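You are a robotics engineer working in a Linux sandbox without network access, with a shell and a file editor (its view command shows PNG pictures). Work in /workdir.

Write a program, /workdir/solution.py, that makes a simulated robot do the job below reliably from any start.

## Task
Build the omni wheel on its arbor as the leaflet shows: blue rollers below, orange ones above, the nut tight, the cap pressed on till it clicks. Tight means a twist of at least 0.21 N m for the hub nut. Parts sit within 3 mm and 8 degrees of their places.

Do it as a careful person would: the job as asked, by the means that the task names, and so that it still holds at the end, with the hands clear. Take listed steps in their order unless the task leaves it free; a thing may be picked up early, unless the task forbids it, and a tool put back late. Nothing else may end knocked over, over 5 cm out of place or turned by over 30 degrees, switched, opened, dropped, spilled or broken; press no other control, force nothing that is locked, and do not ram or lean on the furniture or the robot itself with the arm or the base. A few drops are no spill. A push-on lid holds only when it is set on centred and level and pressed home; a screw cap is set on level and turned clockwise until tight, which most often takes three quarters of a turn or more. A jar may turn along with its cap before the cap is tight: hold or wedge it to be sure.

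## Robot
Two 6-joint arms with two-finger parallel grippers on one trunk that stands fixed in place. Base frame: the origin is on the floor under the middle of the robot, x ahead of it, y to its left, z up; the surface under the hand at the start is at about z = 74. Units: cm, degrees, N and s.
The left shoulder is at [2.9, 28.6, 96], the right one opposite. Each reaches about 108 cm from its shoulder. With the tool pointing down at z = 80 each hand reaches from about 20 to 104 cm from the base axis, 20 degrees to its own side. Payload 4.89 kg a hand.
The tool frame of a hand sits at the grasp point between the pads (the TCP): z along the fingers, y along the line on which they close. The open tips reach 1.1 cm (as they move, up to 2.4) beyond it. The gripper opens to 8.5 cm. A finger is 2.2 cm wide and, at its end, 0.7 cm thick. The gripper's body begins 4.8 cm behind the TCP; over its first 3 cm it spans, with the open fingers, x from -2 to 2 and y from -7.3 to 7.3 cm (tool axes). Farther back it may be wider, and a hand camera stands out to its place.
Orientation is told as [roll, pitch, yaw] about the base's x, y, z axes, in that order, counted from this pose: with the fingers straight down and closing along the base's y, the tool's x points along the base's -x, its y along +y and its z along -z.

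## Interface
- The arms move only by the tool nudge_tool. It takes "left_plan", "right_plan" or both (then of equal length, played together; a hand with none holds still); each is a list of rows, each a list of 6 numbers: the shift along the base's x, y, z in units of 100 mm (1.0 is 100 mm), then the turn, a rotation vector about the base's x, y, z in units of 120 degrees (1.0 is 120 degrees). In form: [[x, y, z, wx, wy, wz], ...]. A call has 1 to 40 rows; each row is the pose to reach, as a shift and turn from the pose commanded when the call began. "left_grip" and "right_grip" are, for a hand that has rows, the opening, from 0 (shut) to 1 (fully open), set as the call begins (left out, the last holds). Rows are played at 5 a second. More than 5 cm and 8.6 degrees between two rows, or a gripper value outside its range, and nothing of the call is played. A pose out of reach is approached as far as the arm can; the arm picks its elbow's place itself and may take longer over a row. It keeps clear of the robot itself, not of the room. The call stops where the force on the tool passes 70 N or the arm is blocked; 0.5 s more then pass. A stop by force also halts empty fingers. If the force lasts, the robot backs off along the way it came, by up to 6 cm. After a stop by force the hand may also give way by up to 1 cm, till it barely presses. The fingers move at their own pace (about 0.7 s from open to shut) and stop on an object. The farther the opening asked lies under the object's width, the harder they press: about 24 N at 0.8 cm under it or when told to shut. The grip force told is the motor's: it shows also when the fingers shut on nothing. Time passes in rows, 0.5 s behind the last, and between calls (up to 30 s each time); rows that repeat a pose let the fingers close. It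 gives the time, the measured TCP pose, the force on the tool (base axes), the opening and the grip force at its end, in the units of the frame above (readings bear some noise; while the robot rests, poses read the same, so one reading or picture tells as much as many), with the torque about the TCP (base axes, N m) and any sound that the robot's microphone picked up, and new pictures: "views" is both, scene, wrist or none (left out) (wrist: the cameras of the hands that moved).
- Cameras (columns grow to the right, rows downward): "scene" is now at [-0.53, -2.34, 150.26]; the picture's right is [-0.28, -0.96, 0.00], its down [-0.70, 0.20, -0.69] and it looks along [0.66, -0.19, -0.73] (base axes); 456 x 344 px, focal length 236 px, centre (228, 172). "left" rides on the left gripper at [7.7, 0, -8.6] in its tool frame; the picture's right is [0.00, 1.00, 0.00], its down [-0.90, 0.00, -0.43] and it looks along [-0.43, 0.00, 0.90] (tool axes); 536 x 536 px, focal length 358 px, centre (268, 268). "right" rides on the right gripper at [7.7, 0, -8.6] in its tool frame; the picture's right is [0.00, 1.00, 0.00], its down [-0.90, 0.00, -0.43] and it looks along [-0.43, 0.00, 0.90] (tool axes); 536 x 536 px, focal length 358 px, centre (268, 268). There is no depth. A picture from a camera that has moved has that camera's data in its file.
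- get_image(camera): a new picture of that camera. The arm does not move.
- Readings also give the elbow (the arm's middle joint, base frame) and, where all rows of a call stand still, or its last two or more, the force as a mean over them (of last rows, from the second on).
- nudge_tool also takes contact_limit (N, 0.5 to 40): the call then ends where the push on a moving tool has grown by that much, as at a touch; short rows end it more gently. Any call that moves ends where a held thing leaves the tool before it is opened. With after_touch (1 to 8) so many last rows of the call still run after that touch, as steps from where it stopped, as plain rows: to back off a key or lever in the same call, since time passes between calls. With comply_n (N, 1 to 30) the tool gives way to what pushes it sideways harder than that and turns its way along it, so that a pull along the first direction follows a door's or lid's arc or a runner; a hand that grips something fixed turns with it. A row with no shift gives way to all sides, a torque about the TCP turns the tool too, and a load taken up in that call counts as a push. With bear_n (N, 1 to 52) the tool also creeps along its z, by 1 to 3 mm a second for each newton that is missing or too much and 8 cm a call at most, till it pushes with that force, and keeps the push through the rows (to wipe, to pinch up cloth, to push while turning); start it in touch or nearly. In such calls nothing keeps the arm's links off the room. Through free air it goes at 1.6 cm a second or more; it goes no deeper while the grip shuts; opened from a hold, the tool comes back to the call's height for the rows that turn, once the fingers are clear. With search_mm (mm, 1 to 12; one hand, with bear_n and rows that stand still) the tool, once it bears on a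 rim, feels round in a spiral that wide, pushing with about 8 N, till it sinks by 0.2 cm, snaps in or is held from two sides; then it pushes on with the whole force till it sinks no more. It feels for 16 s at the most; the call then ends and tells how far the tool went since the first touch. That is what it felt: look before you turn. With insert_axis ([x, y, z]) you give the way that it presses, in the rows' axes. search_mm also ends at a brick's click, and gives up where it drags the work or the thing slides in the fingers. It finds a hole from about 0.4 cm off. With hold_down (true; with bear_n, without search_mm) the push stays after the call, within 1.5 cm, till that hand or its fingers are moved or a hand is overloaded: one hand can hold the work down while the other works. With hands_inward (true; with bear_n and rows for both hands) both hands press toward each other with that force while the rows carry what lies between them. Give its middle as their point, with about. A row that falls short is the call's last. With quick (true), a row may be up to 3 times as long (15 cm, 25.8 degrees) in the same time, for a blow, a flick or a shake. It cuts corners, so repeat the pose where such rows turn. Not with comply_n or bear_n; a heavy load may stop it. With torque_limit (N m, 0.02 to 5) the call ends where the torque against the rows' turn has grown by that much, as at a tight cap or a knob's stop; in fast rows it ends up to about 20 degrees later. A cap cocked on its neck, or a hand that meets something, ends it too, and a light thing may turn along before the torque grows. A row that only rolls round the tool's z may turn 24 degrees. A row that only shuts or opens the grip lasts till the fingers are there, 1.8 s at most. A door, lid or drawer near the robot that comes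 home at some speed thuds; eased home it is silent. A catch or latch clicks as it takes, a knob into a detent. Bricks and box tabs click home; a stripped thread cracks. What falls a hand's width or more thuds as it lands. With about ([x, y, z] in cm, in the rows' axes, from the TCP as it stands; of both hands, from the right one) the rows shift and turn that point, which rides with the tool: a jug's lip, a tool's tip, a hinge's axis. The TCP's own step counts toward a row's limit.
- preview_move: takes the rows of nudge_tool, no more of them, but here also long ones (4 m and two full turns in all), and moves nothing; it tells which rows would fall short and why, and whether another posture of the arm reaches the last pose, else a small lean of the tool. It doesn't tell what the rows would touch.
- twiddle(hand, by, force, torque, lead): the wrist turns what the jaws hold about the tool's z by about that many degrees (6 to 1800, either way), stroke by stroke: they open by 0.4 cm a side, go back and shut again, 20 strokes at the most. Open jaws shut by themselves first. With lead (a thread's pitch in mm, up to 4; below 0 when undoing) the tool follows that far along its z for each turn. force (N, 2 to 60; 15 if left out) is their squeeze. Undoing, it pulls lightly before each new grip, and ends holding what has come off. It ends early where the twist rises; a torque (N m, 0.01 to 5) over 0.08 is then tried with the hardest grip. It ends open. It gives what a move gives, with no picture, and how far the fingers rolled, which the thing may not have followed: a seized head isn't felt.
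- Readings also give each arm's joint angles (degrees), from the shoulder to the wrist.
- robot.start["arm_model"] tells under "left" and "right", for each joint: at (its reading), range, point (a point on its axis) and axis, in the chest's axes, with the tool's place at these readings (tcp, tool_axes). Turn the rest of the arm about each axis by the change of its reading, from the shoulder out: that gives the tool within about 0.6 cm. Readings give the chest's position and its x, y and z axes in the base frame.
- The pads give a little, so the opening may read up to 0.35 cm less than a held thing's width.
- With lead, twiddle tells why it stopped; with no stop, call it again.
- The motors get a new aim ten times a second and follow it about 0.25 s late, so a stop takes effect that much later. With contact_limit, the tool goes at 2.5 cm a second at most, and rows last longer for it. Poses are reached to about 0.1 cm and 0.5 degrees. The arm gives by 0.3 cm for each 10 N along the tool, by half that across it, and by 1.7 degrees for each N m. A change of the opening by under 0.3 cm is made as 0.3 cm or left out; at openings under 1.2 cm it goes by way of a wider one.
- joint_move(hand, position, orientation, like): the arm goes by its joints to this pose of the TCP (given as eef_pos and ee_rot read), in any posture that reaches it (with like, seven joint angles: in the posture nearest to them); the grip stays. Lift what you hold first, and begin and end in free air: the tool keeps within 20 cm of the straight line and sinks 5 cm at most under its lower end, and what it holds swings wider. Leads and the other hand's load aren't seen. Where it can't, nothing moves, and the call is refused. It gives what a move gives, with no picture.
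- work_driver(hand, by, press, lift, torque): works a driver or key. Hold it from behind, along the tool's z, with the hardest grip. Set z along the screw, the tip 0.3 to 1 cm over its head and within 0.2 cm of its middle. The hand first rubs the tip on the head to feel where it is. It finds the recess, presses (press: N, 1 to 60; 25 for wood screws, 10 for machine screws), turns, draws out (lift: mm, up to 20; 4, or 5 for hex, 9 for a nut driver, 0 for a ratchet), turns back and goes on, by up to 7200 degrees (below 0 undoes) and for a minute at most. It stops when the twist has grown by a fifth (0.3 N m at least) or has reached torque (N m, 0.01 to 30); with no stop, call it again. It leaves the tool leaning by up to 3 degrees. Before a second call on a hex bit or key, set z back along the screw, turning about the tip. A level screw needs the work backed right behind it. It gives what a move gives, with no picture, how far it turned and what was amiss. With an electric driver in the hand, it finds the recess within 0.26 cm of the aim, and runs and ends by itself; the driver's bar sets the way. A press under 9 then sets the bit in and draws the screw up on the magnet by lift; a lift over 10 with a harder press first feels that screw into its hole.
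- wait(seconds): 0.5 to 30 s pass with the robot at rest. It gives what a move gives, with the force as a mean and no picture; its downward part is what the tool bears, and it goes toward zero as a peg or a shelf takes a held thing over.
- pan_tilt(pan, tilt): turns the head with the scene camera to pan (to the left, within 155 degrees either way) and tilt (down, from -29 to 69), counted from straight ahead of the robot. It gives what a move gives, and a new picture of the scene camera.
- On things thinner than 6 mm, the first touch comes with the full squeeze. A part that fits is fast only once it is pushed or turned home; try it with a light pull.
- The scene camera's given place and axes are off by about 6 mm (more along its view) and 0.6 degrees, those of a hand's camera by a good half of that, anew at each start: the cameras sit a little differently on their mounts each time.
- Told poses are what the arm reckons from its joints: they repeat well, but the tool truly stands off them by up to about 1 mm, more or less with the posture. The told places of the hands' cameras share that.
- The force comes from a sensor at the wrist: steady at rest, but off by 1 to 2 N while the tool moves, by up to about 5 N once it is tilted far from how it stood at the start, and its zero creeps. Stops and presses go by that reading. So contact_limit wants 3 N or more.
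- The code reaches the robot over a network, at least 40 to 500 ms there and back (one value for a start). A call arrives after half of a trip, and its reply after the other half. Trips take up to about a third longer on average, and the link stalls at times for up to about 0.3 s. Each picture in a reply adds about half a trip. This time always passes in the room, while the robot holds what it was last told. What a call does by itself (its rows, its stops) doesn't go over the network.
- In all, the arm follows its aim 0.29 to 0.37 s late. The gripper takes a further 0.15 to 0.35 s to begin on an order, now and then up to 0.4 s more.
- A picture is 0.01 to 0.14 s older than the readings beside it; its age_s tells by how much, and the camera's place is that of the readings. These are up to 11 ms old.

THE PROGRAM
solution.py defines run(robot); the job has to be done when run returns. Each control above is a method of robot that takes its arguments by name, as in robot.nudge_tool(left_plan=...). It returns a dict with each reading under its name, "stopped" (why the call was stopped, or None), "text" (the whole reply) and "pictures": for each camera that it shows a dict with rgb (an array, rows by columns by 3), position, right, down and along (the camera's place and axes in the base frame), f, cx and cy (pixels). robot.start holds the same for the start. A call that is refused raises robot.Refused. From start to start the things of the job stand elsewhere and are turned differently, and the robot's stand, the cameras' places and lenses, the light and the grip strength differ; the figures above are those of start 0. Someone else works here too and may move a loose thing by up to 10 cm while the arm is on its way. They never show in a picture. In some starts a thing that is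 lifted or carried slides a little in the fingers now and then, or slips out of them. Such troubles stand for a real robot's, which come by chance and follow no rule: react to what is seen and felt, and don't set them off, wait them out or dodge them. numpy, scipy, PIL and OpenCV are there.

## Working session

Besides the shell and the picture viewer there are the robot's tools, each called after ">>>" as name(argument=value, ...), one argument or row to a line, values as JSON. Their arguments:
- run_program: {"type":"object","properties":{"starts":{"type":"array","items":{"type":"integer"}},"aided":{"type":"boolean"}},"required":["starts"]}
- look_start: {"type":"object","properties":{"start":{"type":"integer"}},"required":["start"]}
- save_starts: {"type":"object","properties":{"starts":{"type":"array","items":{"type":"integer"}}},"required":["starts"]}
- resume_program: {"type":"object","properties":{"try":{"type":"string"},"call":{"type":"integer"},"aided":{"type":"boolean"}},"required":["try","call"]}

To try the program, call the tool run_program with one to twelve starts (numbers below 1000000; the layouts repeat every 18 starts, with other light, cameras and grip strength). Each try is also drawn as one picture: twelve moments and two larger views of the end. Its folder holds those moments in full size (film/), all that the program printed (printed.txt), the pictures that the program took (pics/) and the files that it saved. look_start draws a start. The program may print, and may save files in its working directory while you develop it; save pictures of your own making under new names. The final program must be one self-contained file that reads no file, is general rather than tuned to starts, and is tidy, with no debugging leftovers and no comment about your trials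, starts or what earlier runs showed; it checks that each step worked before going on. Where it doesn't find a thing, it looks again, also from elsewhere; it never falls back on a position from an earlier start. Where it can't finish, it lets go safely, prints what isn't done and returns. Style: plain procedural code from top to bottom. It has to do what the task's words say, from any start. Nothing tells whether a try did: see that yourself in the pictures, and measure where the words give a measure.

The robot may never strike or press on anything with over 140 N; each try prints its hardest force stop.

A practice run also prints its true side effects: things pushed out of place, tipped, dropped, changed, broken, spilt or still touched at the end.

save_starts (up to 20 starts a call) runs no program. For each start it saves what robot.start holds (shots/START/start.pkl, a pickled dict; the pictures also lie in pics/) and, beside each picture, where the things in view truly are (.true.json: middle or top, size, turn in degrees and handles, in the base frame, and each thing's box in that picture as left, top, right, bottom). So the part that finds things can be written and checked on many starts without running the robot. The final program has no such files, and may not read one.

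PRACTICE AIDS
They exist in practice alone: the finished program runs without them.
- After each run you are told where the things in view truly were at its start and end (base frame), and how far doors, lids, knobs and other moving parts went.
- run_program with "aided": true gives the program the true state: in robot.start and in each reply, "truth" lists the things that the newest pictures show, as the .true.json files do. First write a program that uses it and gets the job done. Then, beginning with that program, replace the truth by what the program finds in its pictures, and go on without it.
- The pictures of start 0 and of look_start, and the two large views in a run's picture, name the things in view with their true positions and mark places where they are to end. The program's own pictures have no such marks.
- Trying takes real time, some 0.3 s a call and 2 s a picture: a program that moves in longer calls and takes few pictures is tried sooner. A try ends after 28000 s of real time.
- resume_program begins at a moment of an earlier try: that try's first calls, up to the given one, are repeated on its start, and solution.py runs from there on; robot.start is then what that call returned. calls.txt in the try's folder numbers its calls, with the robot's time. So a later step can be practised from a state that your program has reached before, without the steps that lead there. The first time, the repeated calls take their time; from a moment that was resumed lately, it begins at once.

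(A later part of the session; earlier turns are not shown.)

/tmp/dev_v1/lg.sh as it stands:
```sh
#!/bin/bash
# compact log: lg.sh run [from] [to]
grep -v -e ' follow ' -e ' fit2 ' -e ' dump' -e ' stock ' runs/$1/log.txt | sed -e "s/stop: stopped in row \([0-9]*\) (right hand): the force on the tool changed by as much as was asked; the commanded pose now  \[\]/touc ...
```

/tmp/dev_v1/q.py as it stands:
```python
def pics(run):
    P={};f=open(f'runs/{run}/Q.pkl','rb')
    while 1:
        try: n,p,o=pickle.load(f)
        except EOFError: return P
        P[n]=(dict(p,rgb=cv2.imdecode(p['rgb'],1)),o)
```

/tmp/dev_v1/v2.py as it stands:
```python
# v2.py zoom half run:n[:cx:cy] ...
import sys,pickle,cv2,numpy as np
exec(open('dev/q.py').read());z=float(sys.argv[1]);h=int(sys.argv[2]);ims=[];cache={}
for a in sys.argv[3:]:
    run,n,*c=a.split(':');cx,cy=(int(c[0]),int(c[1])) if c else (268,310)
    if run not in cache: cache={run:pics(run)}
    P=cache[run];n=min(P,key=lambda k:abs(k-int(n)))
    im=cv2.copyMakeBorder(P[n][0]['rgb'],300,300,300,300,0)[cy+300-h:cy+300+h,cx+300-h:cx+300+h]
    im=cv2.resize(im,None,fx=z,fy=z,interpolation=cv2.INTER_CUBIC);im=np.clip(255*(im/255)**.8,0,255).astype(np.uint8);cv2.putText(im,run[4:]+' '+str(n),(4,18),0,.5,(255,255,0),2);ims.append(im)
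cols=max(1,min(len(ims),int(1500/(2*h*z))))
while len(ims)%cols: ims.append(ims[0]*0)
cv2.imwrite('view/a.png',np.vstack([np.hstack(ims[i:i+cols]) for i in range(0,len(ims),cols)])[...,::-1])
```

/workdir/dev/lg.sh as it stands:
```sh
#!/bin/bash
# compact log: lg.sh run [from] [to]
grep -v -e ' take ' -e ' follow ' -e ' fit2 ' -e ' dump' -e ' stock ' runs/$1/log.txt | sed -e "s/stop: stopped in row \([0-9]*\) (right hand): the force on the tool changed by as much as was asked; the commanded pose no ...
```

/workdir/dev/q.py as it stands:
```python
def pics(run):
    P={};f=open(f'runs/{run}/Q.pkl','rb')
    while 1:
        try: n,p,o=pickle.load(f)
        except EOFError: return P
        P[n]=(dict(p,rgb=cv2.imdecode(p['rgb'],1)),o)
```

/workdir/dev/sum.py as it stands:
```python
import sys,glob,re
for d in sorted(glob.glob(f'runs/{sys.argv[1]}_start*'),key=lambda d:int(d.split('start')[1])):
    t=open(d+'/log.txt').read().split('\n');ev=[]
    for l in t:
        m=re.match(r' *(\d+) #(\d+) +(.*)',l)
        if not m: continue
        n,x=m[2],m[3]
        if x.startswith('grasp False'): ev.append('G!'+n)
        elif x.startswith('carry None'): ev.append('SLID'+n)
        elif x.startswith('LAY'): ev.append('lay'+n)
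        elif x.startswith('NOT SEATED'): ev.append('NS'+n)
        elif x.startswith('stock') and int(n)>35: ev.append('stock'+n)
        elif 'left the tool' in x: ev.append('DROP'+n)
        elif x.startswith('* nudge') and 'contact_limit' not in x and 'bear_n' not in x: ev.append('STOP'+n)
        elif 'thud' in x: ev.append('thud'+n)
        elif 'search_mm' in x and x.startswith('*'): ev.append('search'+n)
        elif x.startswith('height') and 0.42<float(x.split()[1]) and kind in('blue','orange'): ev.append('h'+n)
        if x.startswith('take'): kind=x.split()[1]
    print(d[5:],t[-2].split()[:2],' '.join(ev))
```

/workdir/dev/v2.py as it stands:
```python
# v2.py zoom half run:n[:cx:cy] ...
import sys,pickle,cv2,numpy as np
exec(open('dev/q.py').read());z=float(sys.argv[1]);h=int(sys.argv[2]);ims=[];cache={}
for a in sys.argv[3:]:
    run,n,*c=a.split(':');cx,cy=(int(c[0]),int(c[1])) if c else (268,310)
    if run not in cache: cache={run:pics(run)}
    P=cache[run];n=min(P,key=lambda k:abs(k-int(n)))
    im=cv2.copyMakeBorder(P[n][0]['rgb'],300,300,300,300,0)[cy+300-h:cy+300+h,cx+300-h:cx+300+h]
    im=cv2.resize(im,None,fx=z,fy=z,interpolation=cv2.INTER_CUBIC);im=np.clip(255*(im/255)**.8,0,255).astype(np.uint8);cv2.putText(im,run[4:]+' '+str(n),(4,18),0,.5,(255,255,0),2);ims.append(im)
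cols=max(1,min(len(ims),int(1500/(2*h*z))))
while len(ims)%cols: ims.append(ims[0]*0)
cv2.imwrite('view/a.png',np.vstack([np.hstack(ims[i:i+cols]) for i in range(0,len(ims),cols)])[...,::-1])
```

>>> run_program(
  starts=[18,23,24,25,28,29,30,31,32,33,34,35],
)

```text
start 18: the program ran to its end; ended at 989 s after 361 calls; force stops 0; side effects: none; picture: runs/015_start18/film.png
truly, at the start (base frame, cm): middle carrier middle [81.4, -0.4, 75.2], turned 121.0 degrees; wheel cover middle [83.0, -37.3, 75.0], turned -131.0 degrees; blue roller middle [62.7, -12.7, 75.2], turned 166.0 degrees; blue roller middle [89.7, -16.1, 75.2], turned -9.0 degrees; blue roller middle [69.0, -1.0, 75.9], turned 0.0 degrees; blue roller middle [62.0, 7.4, 75.2], turned -153.0 degrees; blue roller middle [86.7, -26.5, 75.2], turned -12.0 degrees; orange roller middle [61.1, 1.5, 75.2], turned -115.0 degrees; orange roller middle [59.1, -33.4, 75.2], turned 90.0 degrees; orange roller middle [70.8, -13.4, 75.2], turned 4.0 degrees; orange roller middle [61.8, -40.0, 75.2], turned -112.0 degrees; orange roller middle [69.7, -17.3, 75.7], turned 177.0 degrees; hub washer middle [61.0, -7.5, 75.5], turned -90.0 degrees; hub nut middle [57.3, -9.3, 74.7], turned 85.0 degrees; hub cap middle [61.1, -18.0, 74.9], turned 113.0 degrees; blade fuse middle [73.5, 30.0, 75.9], turned -90.0 degrees
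truly, at the end (base frame, cm): middle carrier middle [80.5, -14.5, 79.3], turned 127.0 degrees; wheel cover middle [80.5, -14.4, 81.1], turned -161.0 degrees; blue roller middle [84.2, -17.1, 77.8], turned -125.0 degrees; blue roller middle [84.1, -11.8, 77.8], turned -53.0 degrees; blue roller middle [76.0, -14.6, 77.8], turned 91.0 degrees; blue roller middle [79.2, -18.8, 77.8], turned -17.0 degrees; orange roller middle [81.8, -10.2, 79.9], turned 163.0 degrees; orange roller middle [77.0, -17.2, 79.9], turned -53.0 degrees; orange roller middle [85.0, -14.4, 79.9], turned 91.0 degrees; orange roller middle [76.8, -11.9, 79.9], turned -125.0 degrees; orange roller middle [82.0, -18.7, 79.9], turned -161.0 degrees; hub washer middle [80.5, -14.5, 82.0], turned -89.0 degrees; hub nut middle [80.5, -14.5, 82.7], turned 53.0 degrees; hub cap middle [80.5, -14.5, 84.1], turned 112.0 degrees; lower carrier middle [80.6, -14.5, 80.1], turned -89.0 degrees; leaflet middle [107.7, -19.7, 87.3], turned -87.0 degrees
The wheel is built: the nut is tight and the cap has clicked on.

start 23: the program ran to its end; ended at 1072 s after 337 calls; force stops 0; side effects: none; picture: runs/015_start23/film.png
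truly, at the start (base frame, cm): middle carrier middle [84.8, -10.2, 75.2], turned 175.0 degrees; wheel cover middle [85.7, -39.1, 75.0], turned 159.0 degrees; blue roller middle [63.7, -26.6, 75.2], turned 91.0 degrees; blue roller middle [59.4, -7.7, 75.2], turned -146.0 degrees; blue roller middle [75.3, -9.1, 75.2], turned -78.0 degrees; blue roller middle [80.5, -0.3, 75.2], turned 139.0 degrees; blue roller middle [59.0, -27.0, 75.2], turned 6.0 degrees; orange roller middle [60.7, -50.5, 75.2], turned 158.0 degrees; orange roller middle [89.6, -25.1, 75.2], turned -159.0 degrees; orange roller middle [75.1, -38.8, 75.2], turned 120.0 degrees; orange roller middle [61.7, -40.0, 75.2], turned 105.0 degrees; orange roller middle [80.7, -52.7, 75.2], turned 115.0 degrees; hub washer middle [61.0, -17.5, 75.5], turned -90.0 degrees; hub nut middle [60.7, -1.0, 74.7], turned 148.0 degrees; hub cap middle [60.8, -33.8, 74.9], turned -110.0 degrees
truly, at the end (base frame, cm): middle carrier middle [80.5, -24.5, 79.3], turned -162.0 degrees; wheel cover middle [80.6, -24.4, 81.1], turned 126.0 degrees; blue roller middle [84.2, -27.1, 77.8], turned -126.0 degrees; blue roller middle [84.2, -21.8, 77.8], turned 126.0 degrees; blue roller middle [79.2, -28.8, 77.8], turned -18.0 degrees; blue roller middle [76.0, -24.6, 77.8], turned 91.0 degrees; blue roller middle [79.1, -20.2, 77.8], turned 18.0 degrees; orange roller middle [81.9, -20.2, 79.9], turned 162.0 degrees; orange roller middle [81.9, -28.8, 79.9], turned -162.0 degrees; orange roller middle [76.9, -21.9, 79.9], turned -126.0 degrees; orange roller middle [76.9, -27.2, 79.9], turned 126.0 degrees; orange roller middle [85.0, -24.4, 79.9], turned -91.0 degrees; hub washer middle [80.5, -24.5, 82.0],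 turned -90.0 degrees; hub nut middle [80.5, -24.5, 82.7], turned 136.0 degrees; hub cap middle [80.5, -24.5, 84.1], turned -108.0 degrees; lower carrier middle [80.6, -24.5, 80.1], turned -90.0 degrees
The wheel is built: the nut is tight and the cap has clicked on.

start 24: the program ran to its end; ended at 886 s after 337 calls; force stops 0; side effects: none; picture: runs/015_start24/film.png
truly, at the start (base frame, cm): middle carrier middle [82.7, 7.7, 75.2], turned -30.0 degrees; wheel cover middle [84.4, -32.9, 75.0], turned -100.0 degrees; blue roller middle [57.0, 4.3, 75.2], turned -4.0 degrees; blue roller middle [62.9, -1.1, 75.2], turned -122.0 degrees; blue roller middle [63.3, -19.2, 75.2], turned 100.0 degrees; blue roller middle [89.5, -7.7, 75.2], turned -67.0 degrees; blue roller middle [61.4, -39.3, 75.2], turned 62.0 degrees; orange roller middle [60.9, -26.0, 75.2], turned -17.0 degrees; orange roller middle [77.7, -4.6, 75.2], turned -13.0 degrees; orange roller middle [74.5, -26.5, 75.2], turned 32.0 degrees; orange roller middle [58.5, -15.7, 75.2], turned 80.0 degrees; orange roller middle [75.5, -35.2, 75.2], turned -92.0 degrees; hub washer middle [61.0, -7.5, 75.5], turned -90.0 degrees; hub nut middle [68.5, 13.8, 74.7], turned 95.0 degrees; hub cap middle [89.5, -18.0, 74.9], turned -54.0 degrees; blade fuse middle [73.5, 30.0, 75.9], turned -90.0 degrees
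truly, at the end (base frame, cm): middle carrier middle [80.5, -14.5, 79.3], turned -17.0 degrees; wheel cover middle [80.4, -14.5, 81.1], turned -89.0 degrees; blue roller middle [84.1, -11.8, 77.8], turned -52.0 degrees; blue roller middle [76.0, -14.6, 77.8], turned 91.0 degrees; blue roller middle [79.3, -18.8, 77.8], turned -17.0 degrees; blue roller middle [79.0, -10.2, 77.8], turned 19.0 degrees; orange roller middle [81.9, -10.2, 79.9], turned -17.0 degrees; orange roller middle [85.0, -14.4, 79.9], turned 91.0 degrees; orange roller middle [82.1, -18.7, 79.9], turned 19.0 degrees; orange roller middle [76.8, -11.9, 79.9], turned 55.0 degrees; orange roller middle [77.0, -17.2, 79.9], turned 127.0 degrees; hub washer middle [80.5, -14.5, 82.0], turned -89.0 degrees; hub nut middle [80.5, -14.5, 82.7], turned 101.0 degrees; hub cap middle [80.5, -14.5, 84.1], turned -68.0 degrees; lower carrier middle [80.6, -14.5, 80.1], turned -89.0 degrees; cooling fan middle [63.5, 53.5, 77.0], turned -90.0 degrees
The wheel is built: the nut is tight and the cap has clicked on.

start 25: the program ran to its end; ended at 884 s after 332 calls; force stops 0; side effects: none; picture: runs/015_start25/film.png
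truly, at the start (base frame, cm): middle carrier middle [77.5, 7.0, 75.2], turned 126.0 degrees; wheel cover middle [79.0, -39.3, 75.0], turned 14.0 degrees; blue roller middle [55.3, -20.4, 75.2], turned 38.0 degrees; blue roller middle [57.6, 11.6, 75.2], turned 157.0 degrees; blue roller middle [85.0, -18.7, 75.2], turned -3.0 degrees; blue roller middle [70.7, -4.1, 75.2], turned 170.0 degrees; blue roller middle [64.2, 13.8, 75.2], turned 68.0 degrees; orange roller middle [82.6, -26.5, 75.2], turned 142.0 degrees; orange roller middle [58.7, 3.3, 75.2], turned 106.0 degrees; orange roller middle [55.9, -35.2, 75.2], turned 9.0 degrees; orange roller middle [67.9, -30.5, 75.3], turned -20.0 degrees; orange roller middle [54.2, -28.5, 75.2], turned 178.0 degrees; hub washer middle [56.0, -7.5, 75.5], turned -90.0 degrees; hub nut middle [59.1, -2.8, 74.7], turned -130.0 degrees; network module middle [61.5, 36.5, 75.8], turned -90.0 degrees; blade fuse middle [68.5, 30.0, 75.9], turned -90.0 degrees
truly, at the end (base frame, cm): middle carrier middle [75.5, -14.5, 79.3], turned 126.0 degrees; wheel cover middle [75.4, -14.6, 81.1], turned -18.0 degrees; blue roller middle [71.0, -14.6, 77.8], turned 90.0 degrees; blue roller middle [79.1, -11.9, 77.8], turned -54.0 degrees; blue roller middle [74.1, -10.2, 77.8], turned -162.0 degrees; blue roller middle [79.1, -17.1, 77.8], turned 54.0 degrees; orange roller middle [71.8, -17.2, 79.9], turned 126.0 degrees; orange roller middle [76.9, -18.7, 79.9], turned -162.0 degrees; orange roller middle [71.8, -11.9, 79.9], turned 54.0 degrees; orange roller middle [79.9, -14.4, 79.9], turned -90.0 degrees; orange roller middle [76.8, -10.2, 79.9], turned 162.0 degrees; hub washer middle [75.4, -14.5, 82.0], turned -90.0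 degrees; hub nut middle [75.5, -14.5, 82.7], turned -169.0 degrees; hub cap middle [75.4, -14.5, 84.1], turned 24.0 degrees; lower carrier middle [75.6, -14.5, 80.1], turned -90.0 degrees; leaflet middle [102.1, -9.2, 87.3], turned -92.0 degrees
The wheel is built: the nut is tight and the cap has clicked on.

start 28: the program ran to its end; ended at 1096 s after 435 calls; force stops 0; side effects: none; picture: runs/015_start28/film.png
truly, at the start (base frame, cm): middle carrier middle [84.4, 5.4, 75.2], turned -83.0 degrees; wheel cover middle [79.4, -37.9, 75.0], turned 95.0 degrees; blue roller middle [68.1, 11.9, 75.2], turned 36.0 degrees; blue roller middle [74.3, -1.4, 75.2], turned -68.0 degrees; blue roller middle [61.6, -0.3, 75.2], turned -155.0 degrees; blue roller middle [68.2, 0.6, 75.7], turned -13.0 degrees; blue roller middle [74.2, 11.0, 75.2], turned -177.0 degrees; orange roller middle [63.2, -12.6, 75.2], turned -21.0 degrees; orange roller middle [75.0, -26.3, 75.2], turned -77.0 degrees; orange roller middle [60.8, -29.6, 75.2], turned -161.0 degrees; orange roller middle [89.8, -38.2, 75.2], turned 140.0 degrees; orange roller middle [59.2, -23.0, 75.2], turned 153.0 degrees; hub washer middle [61.0, -7.5, 75.5], turned -90.0 degrees; hub nut middle [80.2, -27.1, 74.7], turned 24.0 degrees; hub cap middle [70.2, -14.9, 74.9], turned -175.0 degrees; lower carrier middle [80.6, -14.5, 80.1], turned -90.0 degrees
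truly, at the end (base frame, cm): middle carrier middle [80.5, -14.5, 79.3], turned -88.0 degrees; wheel cover middle [80.6, -14.4, 81.1], turned 128.0 degrees; blue roller middle [76.0, -14.6, 77.8], turned 92.0 degrees; blue roller middle [84.2, -17.0, 77.8], turned 56.0 degrees; blue roller middle [79.0, -10.2, 77.8], turned -160.0 degrees; blue roller middle [79.2, -18.8, 77.8], turned -17.0 degrees; blue roller middle [84.1, -11.8, 77.8], turned 128.0 degrees; orange roller middle [76.8, -11.9, 79.9], turned 56.0 degrees; orange roller middle [85.0, -14.3, 79.9], turned 92.0 degrees; orange roller middle [81.8, -10.1, 79.9], turned 164.0 degrees; orange roller middle [82.0, -18.7, 79.9], turned -160.0 degrees; orange roller middle [77.0, -17.2, 79.9], turned 128.0 degrees; hub washer middle [80.6, -14.4, 82.0], turned 157.0 degrees; hub nut middle [80.5, -14.5, 82.7], turned 8.0 degrees; hub cap middle [70.2, -14.9, 74.9], turned -175.0 degrees; lower carrier middle [80.6, -14.5, 80.1], turned -88.0 degrees
Not finished: no loose part of the kind 'cap' was found. Still to be fitted: cap.

start 29: the program ran to its end; ended at 352 s after 168 calls; force stops 0; side effects: none; picture: runs/015_start29/film.png
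truly, at the start (base frame, cm): middle carrier middle [83.7, 8.3, 75.2], turned -56.0 degrees; wheel cover middle [84.5, -36.3, 75.0], turned 73.0 degrees; blue roller middle [88.9, -23.7, 75.2], turned 122.0 degrees; blue roller middle [80.9, -25.6, 75.2], turned -78.0 degrees; blue roller middle [61.0, -25.4, 75.2], turned -162.0 degrees; blue roller middle [86.0, -2.9, 75.2], turned -169.0 degrees; blue roller middle [63.5, 8.8, 75.2], turned -99.0 degrees; orange roller middle [61.5, -37.9, 75.2], turned -160.0 degrees; orange roller middle [73.7, -29.7, 75.2], turned -143.0 degrees; orange roller middle [60.7, -12.1, 75.2], turned 9.0 degrees; orange roller middle [59.5, -18.9, 75.2], turned -87.0 degrees; orange roller middle [61.0, -31.4, 75.2], turned -81.0 degrees; hub washer middle [61.0, -7.5, 75.5], turned -90.0 degrees; hub cap middle [57.1, -30.1, 74.9], turned -63.0 degrees; blade fuse middle [73.5, 30.0, 75.9], turned -90.0 degrees; network module middle [66.5, 36.5, 75.8], turned -90.0 degrees
truly, at the end (base frame, cm): middle carrier middle [84.8, -7.6, 77.9], turned -115.0 degrees; wheel cover middle [84.5, -36.3, 75.0], turned 73.0 degrees; blue roller middle [79.0, -18.8, 77.8], turned 162.0 degrees; blue roller middle [76.0, -14.5, 77.8], turned 90.0 degrees; blue roller middle [84.1, -11.8, 77.8], turned 126.0 degrees; blue roller middle [84.1, -17.1, 77.8], turned 54.0 degrees; orange roller middle [61.5, -37.9, 75.2], turned -160.0 degrees; orange roller middle [73.7, -29.7, 75.2], turned -143.0 degrees; orange roller middle [60.7, -12.1, 75.2], turned 9.0 degrees; orange roller middle [59.5, -18.9, 75.2], turned -87.0 degrees; hub washer middle [61.0, -7.5, 75.5], turned -90.0 degrees; hub nut middle [90.4, -13.9, 74.7], turned 145.0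 degrees; lower carrier middle [80.6, -14.5, 80.1], turned -90.0 degrees; leaflet middle [105.2, -24.0, 87.3], turned -92.0 degrees; cooling fan middle [63.5, 53.5, 77.0], turned -90.0 degrees; network module middle [66.5, 36.5, 75.8], turned -90.0 degrees
Not finished: no loose part of the kind 'carrier' was found. Still to be fitted: carrier, orange, cover, washer, nut, cap.

start 30: the program ran to its end; ended at 1108 s after 396 calls; force stops 0; side effects: none; picture: runs/015_start30/film.png
truly, at the start (base frame, cm): middle carrier middle [80.6, 7.6, 75.2], turned 179.0 degrees; wheel cover middle [84.8, -41.7, 75.0], turned -164.0 degrees; blue roller middle [69.6, -25.1, 75.7], turned -63.0 degrees; blue roller middle [64.1, 2.5, 75.2], turned -147.0 degrees; blue roller middle [60.6, -5.3, 75.2], turned 47.0 degrees; blue roller middle [63.6, -21.2, 75.2], turned 123.0 degrees; blue roller middle [56.7, -24.5, 75.2], turned 131.0 degrees; orange roller middle [59.5, -41.0, 75.2], turned -175.0 degrees; orange roller middle [82.3, -7.3, 75.2], turned 123.0 degrees; orange roller middle [74.5, -44.4, 75.2], turned -68.0 degrees; orange roller middle [60.6, -30.9, 75.2], turned -91.0 degrees; orange roller middle [66.4, -52.8, 75.0], turned -7.0 degrees; hub washer middle [61.0, -12.5, 75.5], turned -90.0 degrees; hub nut middle [61.8, 4.2, 74.7], turned -143.0 degrees; hub cap middle [86.2, -28.8, 74.9], turned -4.0 degrees; blade fuse middle [73.5, 25.0, 75.9], turned -90.0 degrees
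truly, at the end (base frame, cm): middle carrier middle [80.5, -19.4, 79.3], turned -160.0 degrees; wheel cover middle [80.5, -19.3, 81.1], turned -160.0 degrees; blue roller middle [84.2, -21.9, 77.8], turned 56.0 degrees; blue roller middle [79.3, -23.8, 77.8], turned 164.0 degrees; blue roller middle [84.1, -16.7, 77.8], turned -53.0 degrees; blue roller middle [76.0, -19.6, 77.8], turned 92.0 degrees; blue roller middle [79.0, -15.2, 77.8], turned -160.0 degrees; orange roller middle [81.8, -15.1, 79.9], turned 165.0 degrees; orange roller middle [76.8, -16.9, 79.9], turned -124.0 degrees; orange roller middle [82.0, -23.6, 79.9], turned 20.0 degrees; orange roller middle [76.9, -22.2, 79.9], turned 128.0 degrees; orange roller middle [85.0, -19.2, 79.9], turned 92.0 degrees; hub washer middle [80.5, -19.4, 82.0], turned -95.0 degrees; hub nut middle [80.5, -19.5, 82.7], turned -119.0 degrees; hub cap middle [80.5, -19.5, 84.1], turned -5.0 degrees; lower carrier middle [80.6, -19.5, 80.1], turned -88.0 degrees
The wheel is built: the nut is tight and the cap has clicked on.

start 31: the program ran to its end; ended at 1069 s after 431 calls; force stops 0; side effects: none; picture: runs/015_start31/film.png
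truly, at the start (base frame, cm): middle carrier middle [86.5, 10.4, 75.2], turned 98.0 degrees; wheel cover middle [83.5, -27.6, 75.0], turned -107.0 degrees; blue roller middle [65.7, -13.8, 75.2], turned 150.0 degrees; blue roller middle [61.1, 6.5, 75.2], turned -158.0 degrees; blue roller middle [68.2, 11.9, 75.2], turned -42.0 degrees; blue roller middle [88.0, -4.0, 75.2], turned 161.0 degrees; blue roller middle [62.4, -38.3, 75.2], turned 33.0 degrees; orange roller middle [60.7, 0.5, 75.2], turned 137.0 degrees; orange roller middle [84.0, -39.6, 75.2], turned 51.0 degrees; orange roller middle [60.9, -25.7, 75.2], turned 43.0 degrees; orange roller middle [59.5, -16.2, 75.2], turned -81.0 degrees; orange roller middle [76.6, -40.7, 75.2], turned -60.0 degrees; hub washer middle [61.0, -7.5, 75.5], turned -90.0 degrees; hub nut middle [88.0, -16.7, 74.7], turned -175.0 degrees; hub cap middle [71.8, -15.6, 74.9], turned 81.0 degrees; blade fuse middle [73.5, 30.0, 75.9], turned -90.0 degrees
truly, at the end (base frame, cm): middle carrier middle [80.5, -14.5, 79.3], turned 54.0 degrees; wheel cover middle [80.4, -14.5, 81.1], turned -90.0 degrees; blue roller middle [84.2, -17.0, 77.8], turned -125.0 degrees; blue roller middle [79.0, -10.2, 77.8], turned -161.0 degrees; blue roller middle [79.2, -18.8, 77.8], turned -17.0 degrees; blue roller middle [84.1, -11.7, 77.8], turned 127.0 degrees; orange roller middle [76.8, -11.9, 79.9], turned -126.0 degrees; orange roller middle [76.9, -17.2, 79.9], turned -54.0 degrees; orange roller middle [81.8, -10.2, 79.9], turned -17.0 degrees; orange roller middle [85.0, -14.4, 79.9], turned -89.0 degrees; orange roller middle [82.0, -18.7, 79.9], turned 19.0 degrees; hub washer middle [80.6, -14.5, 82.0], turned -71.0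 degrees; hub nut middle [80.5, -14.5, 82.7], turned -161.0 degrees; hub cap middle [80.5, -14.5, 84.1], turned 32.0 degrees; lower carrier middle [80.6, -14.5, 80.1], turned -89.0 degrees; cooling fan middle [63.5, 53.5, 77.0], turned -90.0 degrees
The wheel is built: the nut is tight and the cap has clicked on.

start 32: the program ran to its end; ended at 1030 s after 339 calls; force stops 0; side effects: none; picture: runs/015_start32/film.png
truly, at the start (base frame, cm): middle carrier middle [70.4, 8.2, 75.2], turned 45.0 degrees; wheel cover middle [72.5, -41.8, 75.0], turned -86.0 degrees; blue roller middle [51.4, 2.8, 75.2], turned 147.0 degrees; blue roller middle [71.9, -3.4, 75.2], turned 164.0 degrees; blue roller middle [66.3, -6.4, 75.2], turned 65.0 degrees; blue roller middle [68.1, -32.9, 75.2], turned 161.0 degrees; orange roller middle [50.7, -6.4, 75.2], turned 39.0 degrees; orange roller middle [78.4, -10.5, 75.2], turned 87.0 degrees; orange roller middle [72.8, -8.8, 75.2], turned 30.0 degrees; orange roller middle [80.3, -20.9, 75.2], turned -99.0 degrees; orange roller middle [52.1, -22.0, 75.2], turned -170.0 degrees; hub washer middle [51.0, -12.5, 75.5], turned -90.0 degrees; hub nut middle [77.4, -31.8, 74.7], turned 138.0 degrees; hub cap middle [50.4, -34.8, 74.9], turned -8.0 degrees; blade fuse middle [63.5, 25.0, 75.9], turned -90.0 degrees; network module middle [56.5, 31.5, 75.8], turned -90.0 degrees
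truly, at the end (base frame, cm): middle carrier middle [70.5, -19.5, 79.3], turned 55.0 degrees; wheel cover middle [70.4, -19.5, 81.1], turned -89.0 degrees; blue roller middle [69.2, -23.8, 77.8], turned 163.0 degrees; blue roller middle [74.1, -16.8, 77.8], turned 127.0 degrees; blue roller middle [69.1, -15.2, 77.8], turned 19.0 degrees; blue roller middle [74.2, -22.1, 77.8], turned 55.0 degrees; orange roller middle [66.9, -22.2, 79.9], turned -53.0 degrees; orange roller middle [72.0, -23.7, 79.9], turned 19.0 degrees; orange roller middle [66.8, -16.9, 79.9], turned 55.0 degrees; orange roller middle [75.0, -19.4, 79.9], turned 91.0 degrees; orange roller middle [71.8, -15.2, 79.9], turned 163.0 degrees; hub washer middle [70.5, -19.5, 82.0], turned -89.0 degrees; hub nut middle [70.5, -19.5, 82.7], turned 119.0 degrees; hub cap middle [70.5, -19.5, 84.1], turned -13.0 degrees; lower carrier middle [70.6, -19.5, 80.1], turned -89.0 degrees; cooling fan middle [53.5, 48.5, 77.0], turned -90.0 degrees
The wheel is built: the nut is tight and the cap has clicked on.

start 33: the program ran to its end; ended at 1036 s after 383 calls; force stops 0; side effects: none; picture: runs/015_start33/film.png
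truly, at the start (base frame, cm): middle carrier middle [81.3, 4.7, 75.2], turned -5.0 degrees; wheel cover middle [73.8, -42.9, 75.0], turned 77.0 degrees; blue roller middle [51.8, -0.1, 75.2], turned -130.0 degrees; blue roller middle [53.6, -26.5, 75.2], turned -104.0 degrees; blue roller middle [55.4, -31.6, 75.4], turned -164.0 degrees; blue roller middle [60.9, -40.0, 75.7], turned 175.0 degrees; blue roller middle [51.6, -10.0, 75.2], turned -133.0 degrees; orange roller middle [63.3, -47.0, 75.2], turned -51.0 degrees; orange roller middle [66.1, -11.2, 75.2], turned -87.0 degrees; orange roller middle [66.1, -53.9, 75.1], turned 118.0 degrees; orange roller middle [50.4, -43.3, 75.2], turned 151.0 degrees; orange roller middle [52.5, -49.5, 75.2], turned -106.0 degrees; hub washer middle [51.0, -17.5, 75.5], turned -90.0 degrees; hub nut middle [51.1, -21.2, 74.7], turned -173.0 degrees; hub cap middle [81.2, -20.0, 74.9], turned 65.0 degrees; blade fuse middle [63.5, 20.0, 75.9], turned -90.0 degrees
truly, at the end (base frame, cm): middle carrier middle [70.5, -24.5, 79.3], turned -16.0 degrees; wheel cover middle [70.6, -24.5, 81.1], turned 56.0 degrees; blue roller middle [69.0, -20.2, 77.8], turned -160.0 degrees; blue roller middle [66.0, -24.7, 77.8], turned -88.0 degrees; blue roller middle [74.3, -26.9, 77.8], turned -124.0 degrees; blue roller middle [69.3, -28.8, 77.8], turned 163.0 degrees; blue roller middle [74.1, -21.7, 77.8], turned 128.0 degrees; orange roller middle [75.0, -24.3, 79.9], turned 92.0 degrees; orange roller middle [66.8, -21.9, 79.9], turned 56.0 degrees; orange roller middle [67.0, -27.2, 79.9], turned 127.0 degrees; orange roller middle [71.8, -20.2, 79.9], turned 164.0 degrees; orange roller middle [72.1, -28.7, 79.9],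 turned 20.0 degrees; hub washer middle [70.5, -24.4, 82.0], turned -156.0 degrees; hub nut middle [70.5, -24.5, 82.7], turned -96.0 degrees; hub cap middle [70.5, -24.5, 84.1], turned 74.0 degrees; lower carrier middle [70.6, -24.5, 80.1], turned -88.0 degrees
The wheel is built: the nut is tight and the cap has clicked on.

start 34: the program ran to its end; ended at 972 s after 367 calls; force stops 0; side effects: none; picture: runs/015_start34/film.png
truly, at the start (base frame, cm): middle carrier middle [75.2, -0.4, 75.2], turned 31.0 degrees; wheel cover middle [74.1, -30.6, 75.0], turned -19.0 degrees; blue roller middle [49.1, -16.1, 75.2], turned -23.0 degrees; blue roller middle [64.7, 8.8, 75.2], turned -99.0 degrees; blue roller middle [74.3, 12.5, 75.2], turned -22.0 degrees; blue roller middle [64.5, -0.7, 75.2], turned -96.0 degrees; blue roller middle [59.8, -13.2, 75.2], turned -169.0 degrees; orange roller middle [53.9, -36.4, 75.2], turned 140.0 degrees; orange roller middle [52.7, 4.7, 75.2], turned 141.0 degrees; orange roller middle [65.8, -41.2, 75.2], turned -141.0 degrees; orange roller middle [56.5, -43.3, 75.2], turned 39.0 degrees; orange roller middle [58.7, -22.0, 75.7], turned -90.0 degrees; hub washer middle [51.0, -7.5, 75.5], turned -90.0 degrees; hub nut middle [48.8, -26.4, 74.7], turned -175.0 degrees; hub cap middle [48.4, -1.9, 74.9], turned -170.0 degrees; blade fuse middle [63.5, 30.0, 75.9], turned -90.0 degrees
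truly, at the end (base frame, cm): middle carrier middle [70.5, -14.5, 79.3], turned 55.0 degrees; wheel cover middle [70.5, -14.6, 81.1], turned -17.0 degrees; blue roller middle [69.2, -18.8, 77.8], turned -17.0 degrees; blue roller middle [74.1, -11.8, 77.8], turned -52.0 degrees; blue roller middle [66.0, -14.6, 77.8], turned -88.0 degrees; blue roller middle [74.2, -17.1, 77.8], turned -125.0 degrees; orange roller middle [72.0, -18.7, 79.9], turned -161.0 degrees; orange roller middle [66.8, -12.0, 79.9], turned -125.0 degrees; orange roller middle [71.8, -10.2, 79.9], turned 163.0 degrees; orange roller middle [67.0, -17.3, 79.9], turned -53.0 degrees; orange roller middle [75.0, -14.4, 79.9], turned 92.0 degrees; hub washer middle [70.6, -14.5, 82.0], turned -89.0 degrees; hub nut middle [70.5, -14.5, 82.7], turned 166.0 degrees; hub cap middle [70.5, -14.5, 84.1], turned -158.0 degrees; lower carrier middle [70.6, -14.5, 80.1], turned -89.0 degrees; leaflet middle [97.9, -11.0, 87.3], turned -86.0 degrees
The wheel is built: the nut is tight and the cap has clicked on.

start 35: the program ran to its end; ended at 909 s after 297 calls; force stops 0; side effects: none; picture: runs/015_start35/film.png
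truly, at the start (base frame, cm): middle carrier middle [88.2, 8.7, 75.2], turned 75.0 degrees; wheel cover middle [74.7, -40.8, 75.0], turned -51.0 degrees; blue roller middle [56.2, -25.5, 75.2], turned 155.0 degrees; blue roller middle [82.0, -9.4, 75.2], turned -177.0 degrees; blue roller middle [72.7, 6.7, 75.2], turned -64.0 degrees; blue roller middle [73.9, -2.9, 75.2], turned -62.0 degrees; blue roller middle [54.6, 4.3, 75.2], turned 148.0 degrees; orange roller middle [68.0, -19.8, 75.2], turned -31.0 degrees; orange roller middle [83.1, -29.2, 75.2], turned -86.0 degrees; orange roller middle [70.7, -28.2, 75.2], turned -2.0 degrees; orange roller middle [56.2, -43.8, 75.2], turned 45.0 degrees; hub washer middle [56.0, -12.5, 75.5], turned -90.0 degrees; hub nut middle [71.1, -9.8, 74.7], turned 101.0 degrees; hub cap middle [55.7, -30.4, 74.9], turned 103.0 degrees; blade fuse middle [68.5, 25.0, 75.9], turned -90.0 degrees; blade fuse middle [75.5, 25.0, 75.9], turned -90.0 degrees
truly, at the end (base frame, cm): middle carrier middle [75.5, -19.5, 79.3], turned 53.0 degrees; wheel cover middle [75.5, -19.6, 81.1], turned -19.0 degrees; blue roller middle [79.2, -16.9, 77.8], turned 126.0 degrees; blue roller middle [79.1, -22.2, 77.8], turned 54.0 degrees; blue roller middle [74.0, -23.8, 77.8], turned -18.0 degrees; blue roller middle [71.0, -19.5, 77.8], turned 90.0 degrees; orange roller middle [80.0, -19.5, 79.9], turned -91.0 degrees; orange roller middle [71.9, -16.8, 79.9], turned 53.0 degrees; orange roller middle [71.8, -22.0, 79.9], turned -55.0 degrees; orange roller middle [76.8, -23.7, 79.9], turned 17.0 degrees; orange roller middle [76.9, -15.2, 79.9], turned -19.0 degrees; hub washer middle [75.5, -19.5, 82.0], turned -91.0 degrees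; hub nut middle [75.5, -19.5, 82.7], turned 113.0 degrees; hub cap middle [55.7, -30.4, 74.9], turned 103.0 degrees; lower carrier middle [75.6, -19.5, 80.1], turned -90.0 degrees; cooling fan middle [58.5, 48.5, 77.0], turned -90.0 degrees
Not finished: the nut was not screwed down tight. Still to be fitted: cap.
```

```bash
cd /workdir; python3 dev/sum.py 015; W=190 dev/lg.sh 015_start29 95 170 | grep -v SEATED | cut -c1-200; echo; W=190 dev/lg.sh 015_start35 272 300
```

```text
015_start18 ['1896', '#360'] lay42 G!80 stock93 lay216 search303
015_start23 ['1807', '#336'] G!41 stock54 lay219
015_start24 ['1510', '#336'] lay42 stock73 lay127
015_start25 ['1560', '#331'] lay98 lay193 lay219
015_start28 ['2200', '#434'] lay84 stock111 lay123 lay204 DROP261 SLID262 stock275 search308 search311 search314 lay321 DROP330 SLID331 stock344 stock408 stock421 stock434
015_start29 ['549', '#167'] lay98 DROP127 SLID128 stock141 stock154 stock167
015_start30 ['1929', '#395'] lay56 lay96 DROP117 G!120 stock133 G!144 stock157 lay171 lay280 search333
015_start31 ['1960', '#430'] search239 search242 search245 lay252 stock269 stock302 stock315 G!325 stock338 stock351 lay363 lay409
015_start32 ['1656', '#338'] G!165 stock178 lay218 search251
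015_start33 ['1972', '#382'] lay84 lay110 stock182 lay208 lay234 lay260
015_start34 ['1604', '#366'] lay70 lay96 lay191 lay231 G!301 stock314
015_start35 ['1619', '#296'] lay195
 322 #96 touch20 F [0.9, 0.6, 1.3] T [-0.06, 0.1, 0.0] o 4.16
 326 #98 LAY DOWN
 353 #106 grasp True [79.07 -0.85 77.19] yaw -1 lean [0. 0.] o3.4 m0.50 c0.00 open 1.88 held blue [-0.01 -0.02 1.94] ax [1. 0.001 -0.001] yaw 0.0 s0.89 n46
 362 #108 outline [0.7 0. -0.7 0.4]
 362 #108 carry arbor [80.51 -14.47 78.31] ax [-0. 0. 1.] yaw 35.7 s0.83 n169 d [0.037 -0.007 -0.002] -0.16
 372 #110 touch18 F [-0.5, 1.3, 0.7] T [-0.18, -0.02, 0.07] o 1.88
 372 #110 height 0.15 lat [0.02 -0.02]
 420 #126 grasp True [83.34 8.4 77.94] yaw 16 lean [3. -10.] o4.7 m-0.15 c0.31 open 3.92 held carrier [-0. -0.22 1.65] ax [-0.169 0. -0.986] yaw 125.5 s0.72 n485
 427 #127 * nudge_tool {} stop: stopped in row 11 (right hand): the held thing left the tool; the commanded pose is now the measured one [] F [-0.2, 0.1, 0.0] T [-0.03, -0.03, 0.0] o 1.8
 429 #128 carry None d None None

1282 #272 * twiddle {'hand': 'right', 'by': 1800, 'force': 15, 'torque': 0.3, 'lead': 1.5} stop: None [] F [-0.4, -1.0, 0.4] T [0.11, -0.06, 0.01] o 4.43
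1282 #272 ['fingers rolled: 900.0', 'strokes: 6']
1387 #276 * twiddle {'hand': 'right', 'by': 1800, 'force': 15, 'torque': 0.3, 'lead': 1.5} stop: the twist at the wrist rose to the torque asked for [] F [-1.2, -0.5, 0.4] T [0.06, -0.18, 0.
1387 #276 ['fingers rolled: 226.0', 'strokes: 4', 'stopped: the twist at the wrist rose to the torque asked for']
1416 #280 * twiddle {'hand': 'right', 'by': -360, 'force': 15, 'torque': 0.3, 'lead': -1.5} stop: the twist at the wrist rose to the torque asked for [] F [-0.5, -0.6, 0.4] T [0.07, -0.1, 0.
1416 #280 ['fingers rolled: -5.0', 'strokes: 2', 'stopped: the twist at the wrist rose to the torque asked for']
1441 #281 * twiddle {'hand': 'right', 'by': 1800, 'force': 15, 'torque': 0.3, 'lead': 1.5} stop: the twist at the wrist rose to the torque asked for [] F [-0.9, -0.7, 0.7] T [0.07, -0.15, 0.
1441 #281 ['fingers rolled: 1.0', 'strokes: 2', 'stopped: the twist at the wrist rose to the torque asked for']
1542 #285 * twiddle {'hand': 'right', 'by': -360, 'force': 15, 'torque': 0.3, 'lead': -1.5} stop: None [] F [-0.9, -0.7, 0.0] T [0.09, -0.15, 0.01] o 1.65
1542 #285 ['fingers rolled: -360.0', 'strokes: 5']
1600 #286 * twiddle {'hand': 'right', 'by': 1800, 'force': 15, 'torque': 0.3, 'lead': 1.5} stop: it turns too hard, or the strokes slip, at about 0.18 N m [] F [0.0, -0.7, 0.4] T [0.09, -0.0
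1600 #286 ['fingers rolled: 186.0', 'strokes: 4', 'stopped: it turns too hard, or the strokes slip, at about 0.18 N m']
1619 #296 SEATED nut [75.42 -19.46 83.19] ax [0.011 -0.01 1. ] yaw 35.7 s0.80 n253 [-0.05 -0.02 -0.04]
```

```bash
cd /workdir; export W=175; dev/lg.sh 015_start28 252 345 | grep -v -e ' SEATED' -e outline -e "joints allow"; echo; dev/lg.sh 015_start30 105 175 | grep -v -e ' SEATED' -e outline; grep -h 'grasp True.*held c[ao][rv]' runs/01[45]*/log.txt | awk '{print}' | sed 's/.*yaw \(-*[0-9]*\) lean \(\[[^]]*\]\) \(o[0-9.]*\).*held \([a-z]*\) \(\[[^]]*\]\).*/\4 \2 \5/' | tr -s ' ' | sort | awk '{printf "%s; ", $0}'
```

```text
 835 #260 grasp True [79.18 -38.2 77.23] yaw -14 lean [-0. 0.] o5.3 m0.23 c0.01 open 3.92 held cover [-0.01 0.13 1.63] ax [0.003 -0.003 -1. ] yaw 162.4 s0.86 n264
 840 #261 * nudge_tool {} stop: stopped in row 9 (right hand): the held thing left the tool; the commanded pose is now the measured one ['heard: thud'] F [0.3, 0.1, 0.6] T [0.
 841 #262 carry None d None None
 888 #283 grasp True [79.99 -34.3 77.23] yaw -9 lean [-0. -0.] o5.3 m0.24 c0.00 open 3.92 held cover [-0.03 0.14 1.7 ] ax [-0.001 0.004 -1. ] yaw 162.3 s0.84 n265
 894 #285 carry carrier [80.49 -14.5 80.2 ] ax [0. 0.001 1. ] yaw 34.9 s0.89 n101 d [-0.055 -0.02 -0.001] -0.1
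 908 #287 touch26 F [0.0, 0.1, 1.6] T [-0.02, 0.0, -0.01] o 3.92
 908 #287 height -0.05 lat [-0.09 -0.07]
 954 #303 grasp True [61.06 -7.55 77.29] yaw -0 lean [-0. -0.] o4.8 m0.49 c0.00 open 3.4 held washer [-0.06 -0.09 1.94] ax [-0.002 -0.001 -1. ] yaw -179.8 s0.74 n73
 962 #305 carry cover [80.5 -14.48 81.76] ax [-0.001 0.001 1. ] yaw 34.8 s0.96 n327 d [-0.015 0.032 0.003] 0.02
 973 #307 stop: stopped in row 9 (right hand): the force on the tool changed by as much as was asked; the commanded pose now l [] F [0.3, -0.2, 0.9] T [0.01, 0.0, -0.01] o 3.4
 973 #307 height 1.96 lat [-0.09 -0.01]
1132 #308 * nudge_tool {'bear_n': 10, 'search_mm': 4, 'insert_axis': [0, 0, -1]} stop: None [] F [2.9, -0.6, 8.4] T [-0.01, -0.06, -0.02] o 3.4
1132 #308 height 0.19 lat [-0.1 -0.16]
1152 #310 stop: stopped in row 2 (right hand): the force on the tool changed by as much as was asked; the commanded pose now l [] F [2.7, 0.1, 2.4] T [-0.05, 0.0, -0.02] o 3.4
1152 #310 height 0.22 lat [-0.17 -0.11]
1296 #311 * nudge_tool {'bear_n': 10, 'search_mm': 4, 'insert_axis': [0, 0, -1]} stop: None [] F [1.7, 1.0, 11.6] T [-0.1, -0.09, -0.02] o 3.4
1296 #311 height 0.17 lat [-0.12 -0.15]
1314 #313 stop: stopped in row 2 (right hand): the force on the tool changed by as much as was asked; the commanded pose now l [] F [0.8, 0.0, 2.5] T [-0.03, 0.01, 0.0] o 3.4
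1314 #313 height 0.20 lat [-0.11 -0.13]
1454 #314 * nudge_tool {'bear_n': 10, 'search_mm': 4, 'insert_axis': [0, 0, -1]} stop: None [] F [-4.2, -1.8, 10.0] T [0.11, 0.01, -0.01] o 3.4
1454 #314 height 0.19 lat [0.09 -0.21]
1472 #316 stop: stopped in row 2 (right hand): the force on the tool changed by as much as was asked; the commanded pose now l [] F [-0.1, -0.5, 1.8] T [0.09, -0.02, -0.01] o 
1472 #316 height 0.19 lat [0.07 -0.2 ]
1495 #319 touch19 F [0.5, -0.3, 1.4] T [0.05, 0.07, -0.01] o 3.4
1498 #321 LAY DOWN
1516 #329 grasp True [77.5 0.38 76.43] yaw -0 lean [0. 0.] o4.8 m0.18 c0.20 open 3.4 held washer [0.16 -0.06 2.22] ax [-0.009 -0.001 -1. ] yaw 171.5 s0.71 n73
1520 #330 * nudge_tool {} stop: stopped in row 9 (right hand): the held thing left the tool; the commanded pose is now the measured one [] F [0.3, 0.4, 1.0] T [-0.05, 0.05, -0
1521 #331 carry None d None None

 383 #106 carry arbor [80.62 -19.5 78.34] ax [-0. 0. 1.] yaw 35.6 s0.92 n169 d [0.056 0.012 0. ] -0.09
 394 #108 touch18 F [0.1, -0.4, 1.5] T [0.02, 0.01, 0.03] o 1.96
 394 #108 height 0.04 lat [0.01 -0.07]
 423 #117 * nudge_tool {'right_grip': 0.0} stop: stopped in row 3 (right hand): the held thing left the tool; the commanded pose is now the measured one [] F [-0.2, -0.4, 2.1]
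 428 #120 grasp False [69.13 -25.5 78.19] yaw -63 lean [8. -13.] o3.4 m-0.91 c1.00 open 3.41 held None
 488 #139 touch10 F [0.1, -0.5, 0.9] T [0.03, 0.01, 0.01] o 2.75
 490 #141 stop: stopped in row 4 (right hand): the force on the tool changed by as much as was asked; the commanded pose now l [] F [0.2, -0.4, 1.0] T [0.02, -0.01, 0.0] o 2.7
 495 #144 grasp False [69.81 -26.92 77.62] yaw -61 lean [0. 9.] o2.8 m-0.62 c0.68 open 2.75 held None
 549 #163 touch12 F [0.8, 0.1, 0.8] T [-0.06, 0.09, 0.02] o 2.79
 555 #167 grasp True [69.79 -26.86 77.59] yaw -62 lean [-1. 9.] o2.8 m-0.87 c0.68 open 1.87 held blue [1.38 -0.02 2.13] ax [1. -0.002 -0.001] yaw -0.1 s0.91 n74
 567 #169 touch20 F [0.4, -0.1, 1.3] T [0.0, 0.01, 0.01] o 1.87
 571 #171 LAY DOWN
carrier [ 0. -0.] [ 0. -0.19 1.62]; carrier [ 0. -0.] [-0.04 0.19 1.68]; carrier [ 0. -0.] [0. 0.17 1.65]; carrier [ 0. -0.] [0.05 0.19 1.63]; carrier [ 0. -17.] [-0.04 -0.2 1.63]; carrier [ 1. -19.] [ 0.01 -0.23 1.69]; carrier [ 3. -10.] [-0. -0.22 1.65]; carrier [ 3. -18.] [-0.04 -0.2 1.63]; carrier [ 4. -9.] [ 0.04 -0.2 1.66]; carrier [ 4. -9.] [-0. -0.19 1.69]; carrier [ 7. -26.] [-0. -0.2 1.8]; carrier [-0. -0.] [-0.03 -0.2 1.64]; carrier [-0. 0.] [ 0.05 -0.26 1.66]; carrier [-0. 0.] [-0. 0.2 1.63]; carrier [-2. 0.] [-0.03 -0.2 1.63]; carrier [0. 0.] [-0.03 -0.19 1.67]; carrier [0. 0.] [-0.04 0.2 1.63]; carrier [0. 0.] [0.01 0.17 1.64]; carrier [0. 0.] [0.01 0.19 1.66]; carrier [0. 0.] [0.04 0.19 1.59]; cover [ 0. -0.] [ 0. -0.21 1.64]; cover [ 0. -0.] [ 0.02 -0.23 1.65]; cover [ 0. -0.] [ 0.06 -0.23 1.64]; cover [ 0. -0.] [-0. -0.22 1.63]; cover [ 0. -0.] [-0.01 0.21 1.59]; cover [ 0. -0.] [-0.03 -0.23 1.61]; cover [ 0. -0.] [0.02 0.19 1.65]; cover [ 0. -0.] [0.02 0.2 1.65]; cover [ 0. -0.] [0.03 0.17 1.62]; cover [-0. -0.]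 [ 0.01 -0.22 1.69]; cover [-0. -0.] [ 0.02 -0.22 1.63]; cover [-0. -0.] [-0.03 0.14 1.7 ]; cover [-0. -0.] [-0.04 0.22 1.66]; cover [-0. -0.] [-0.05 0.2 1.7 ]; cover [-0. -0.] [0.03 0.21 1.64]; cover [-0. 0.] [-0.01 0.13 1.63]; cover [-0. 0.] [-0.08 -0.21 1.63]; cover [0. 0.] [-0.05 -0.22 1.65]; cover [0. 0.] [0.02 0.21 1.68]; 
```

```bash
cd /workdir; python3 dev/v2.py 0.93 268 015_start29:126:268:268 015_start29:128:268:268 015_start29:137:268:268 015_start28:405:268:268 015_start28:399:268:268 015_start28:401:268:268
```

```text
(no output)
```

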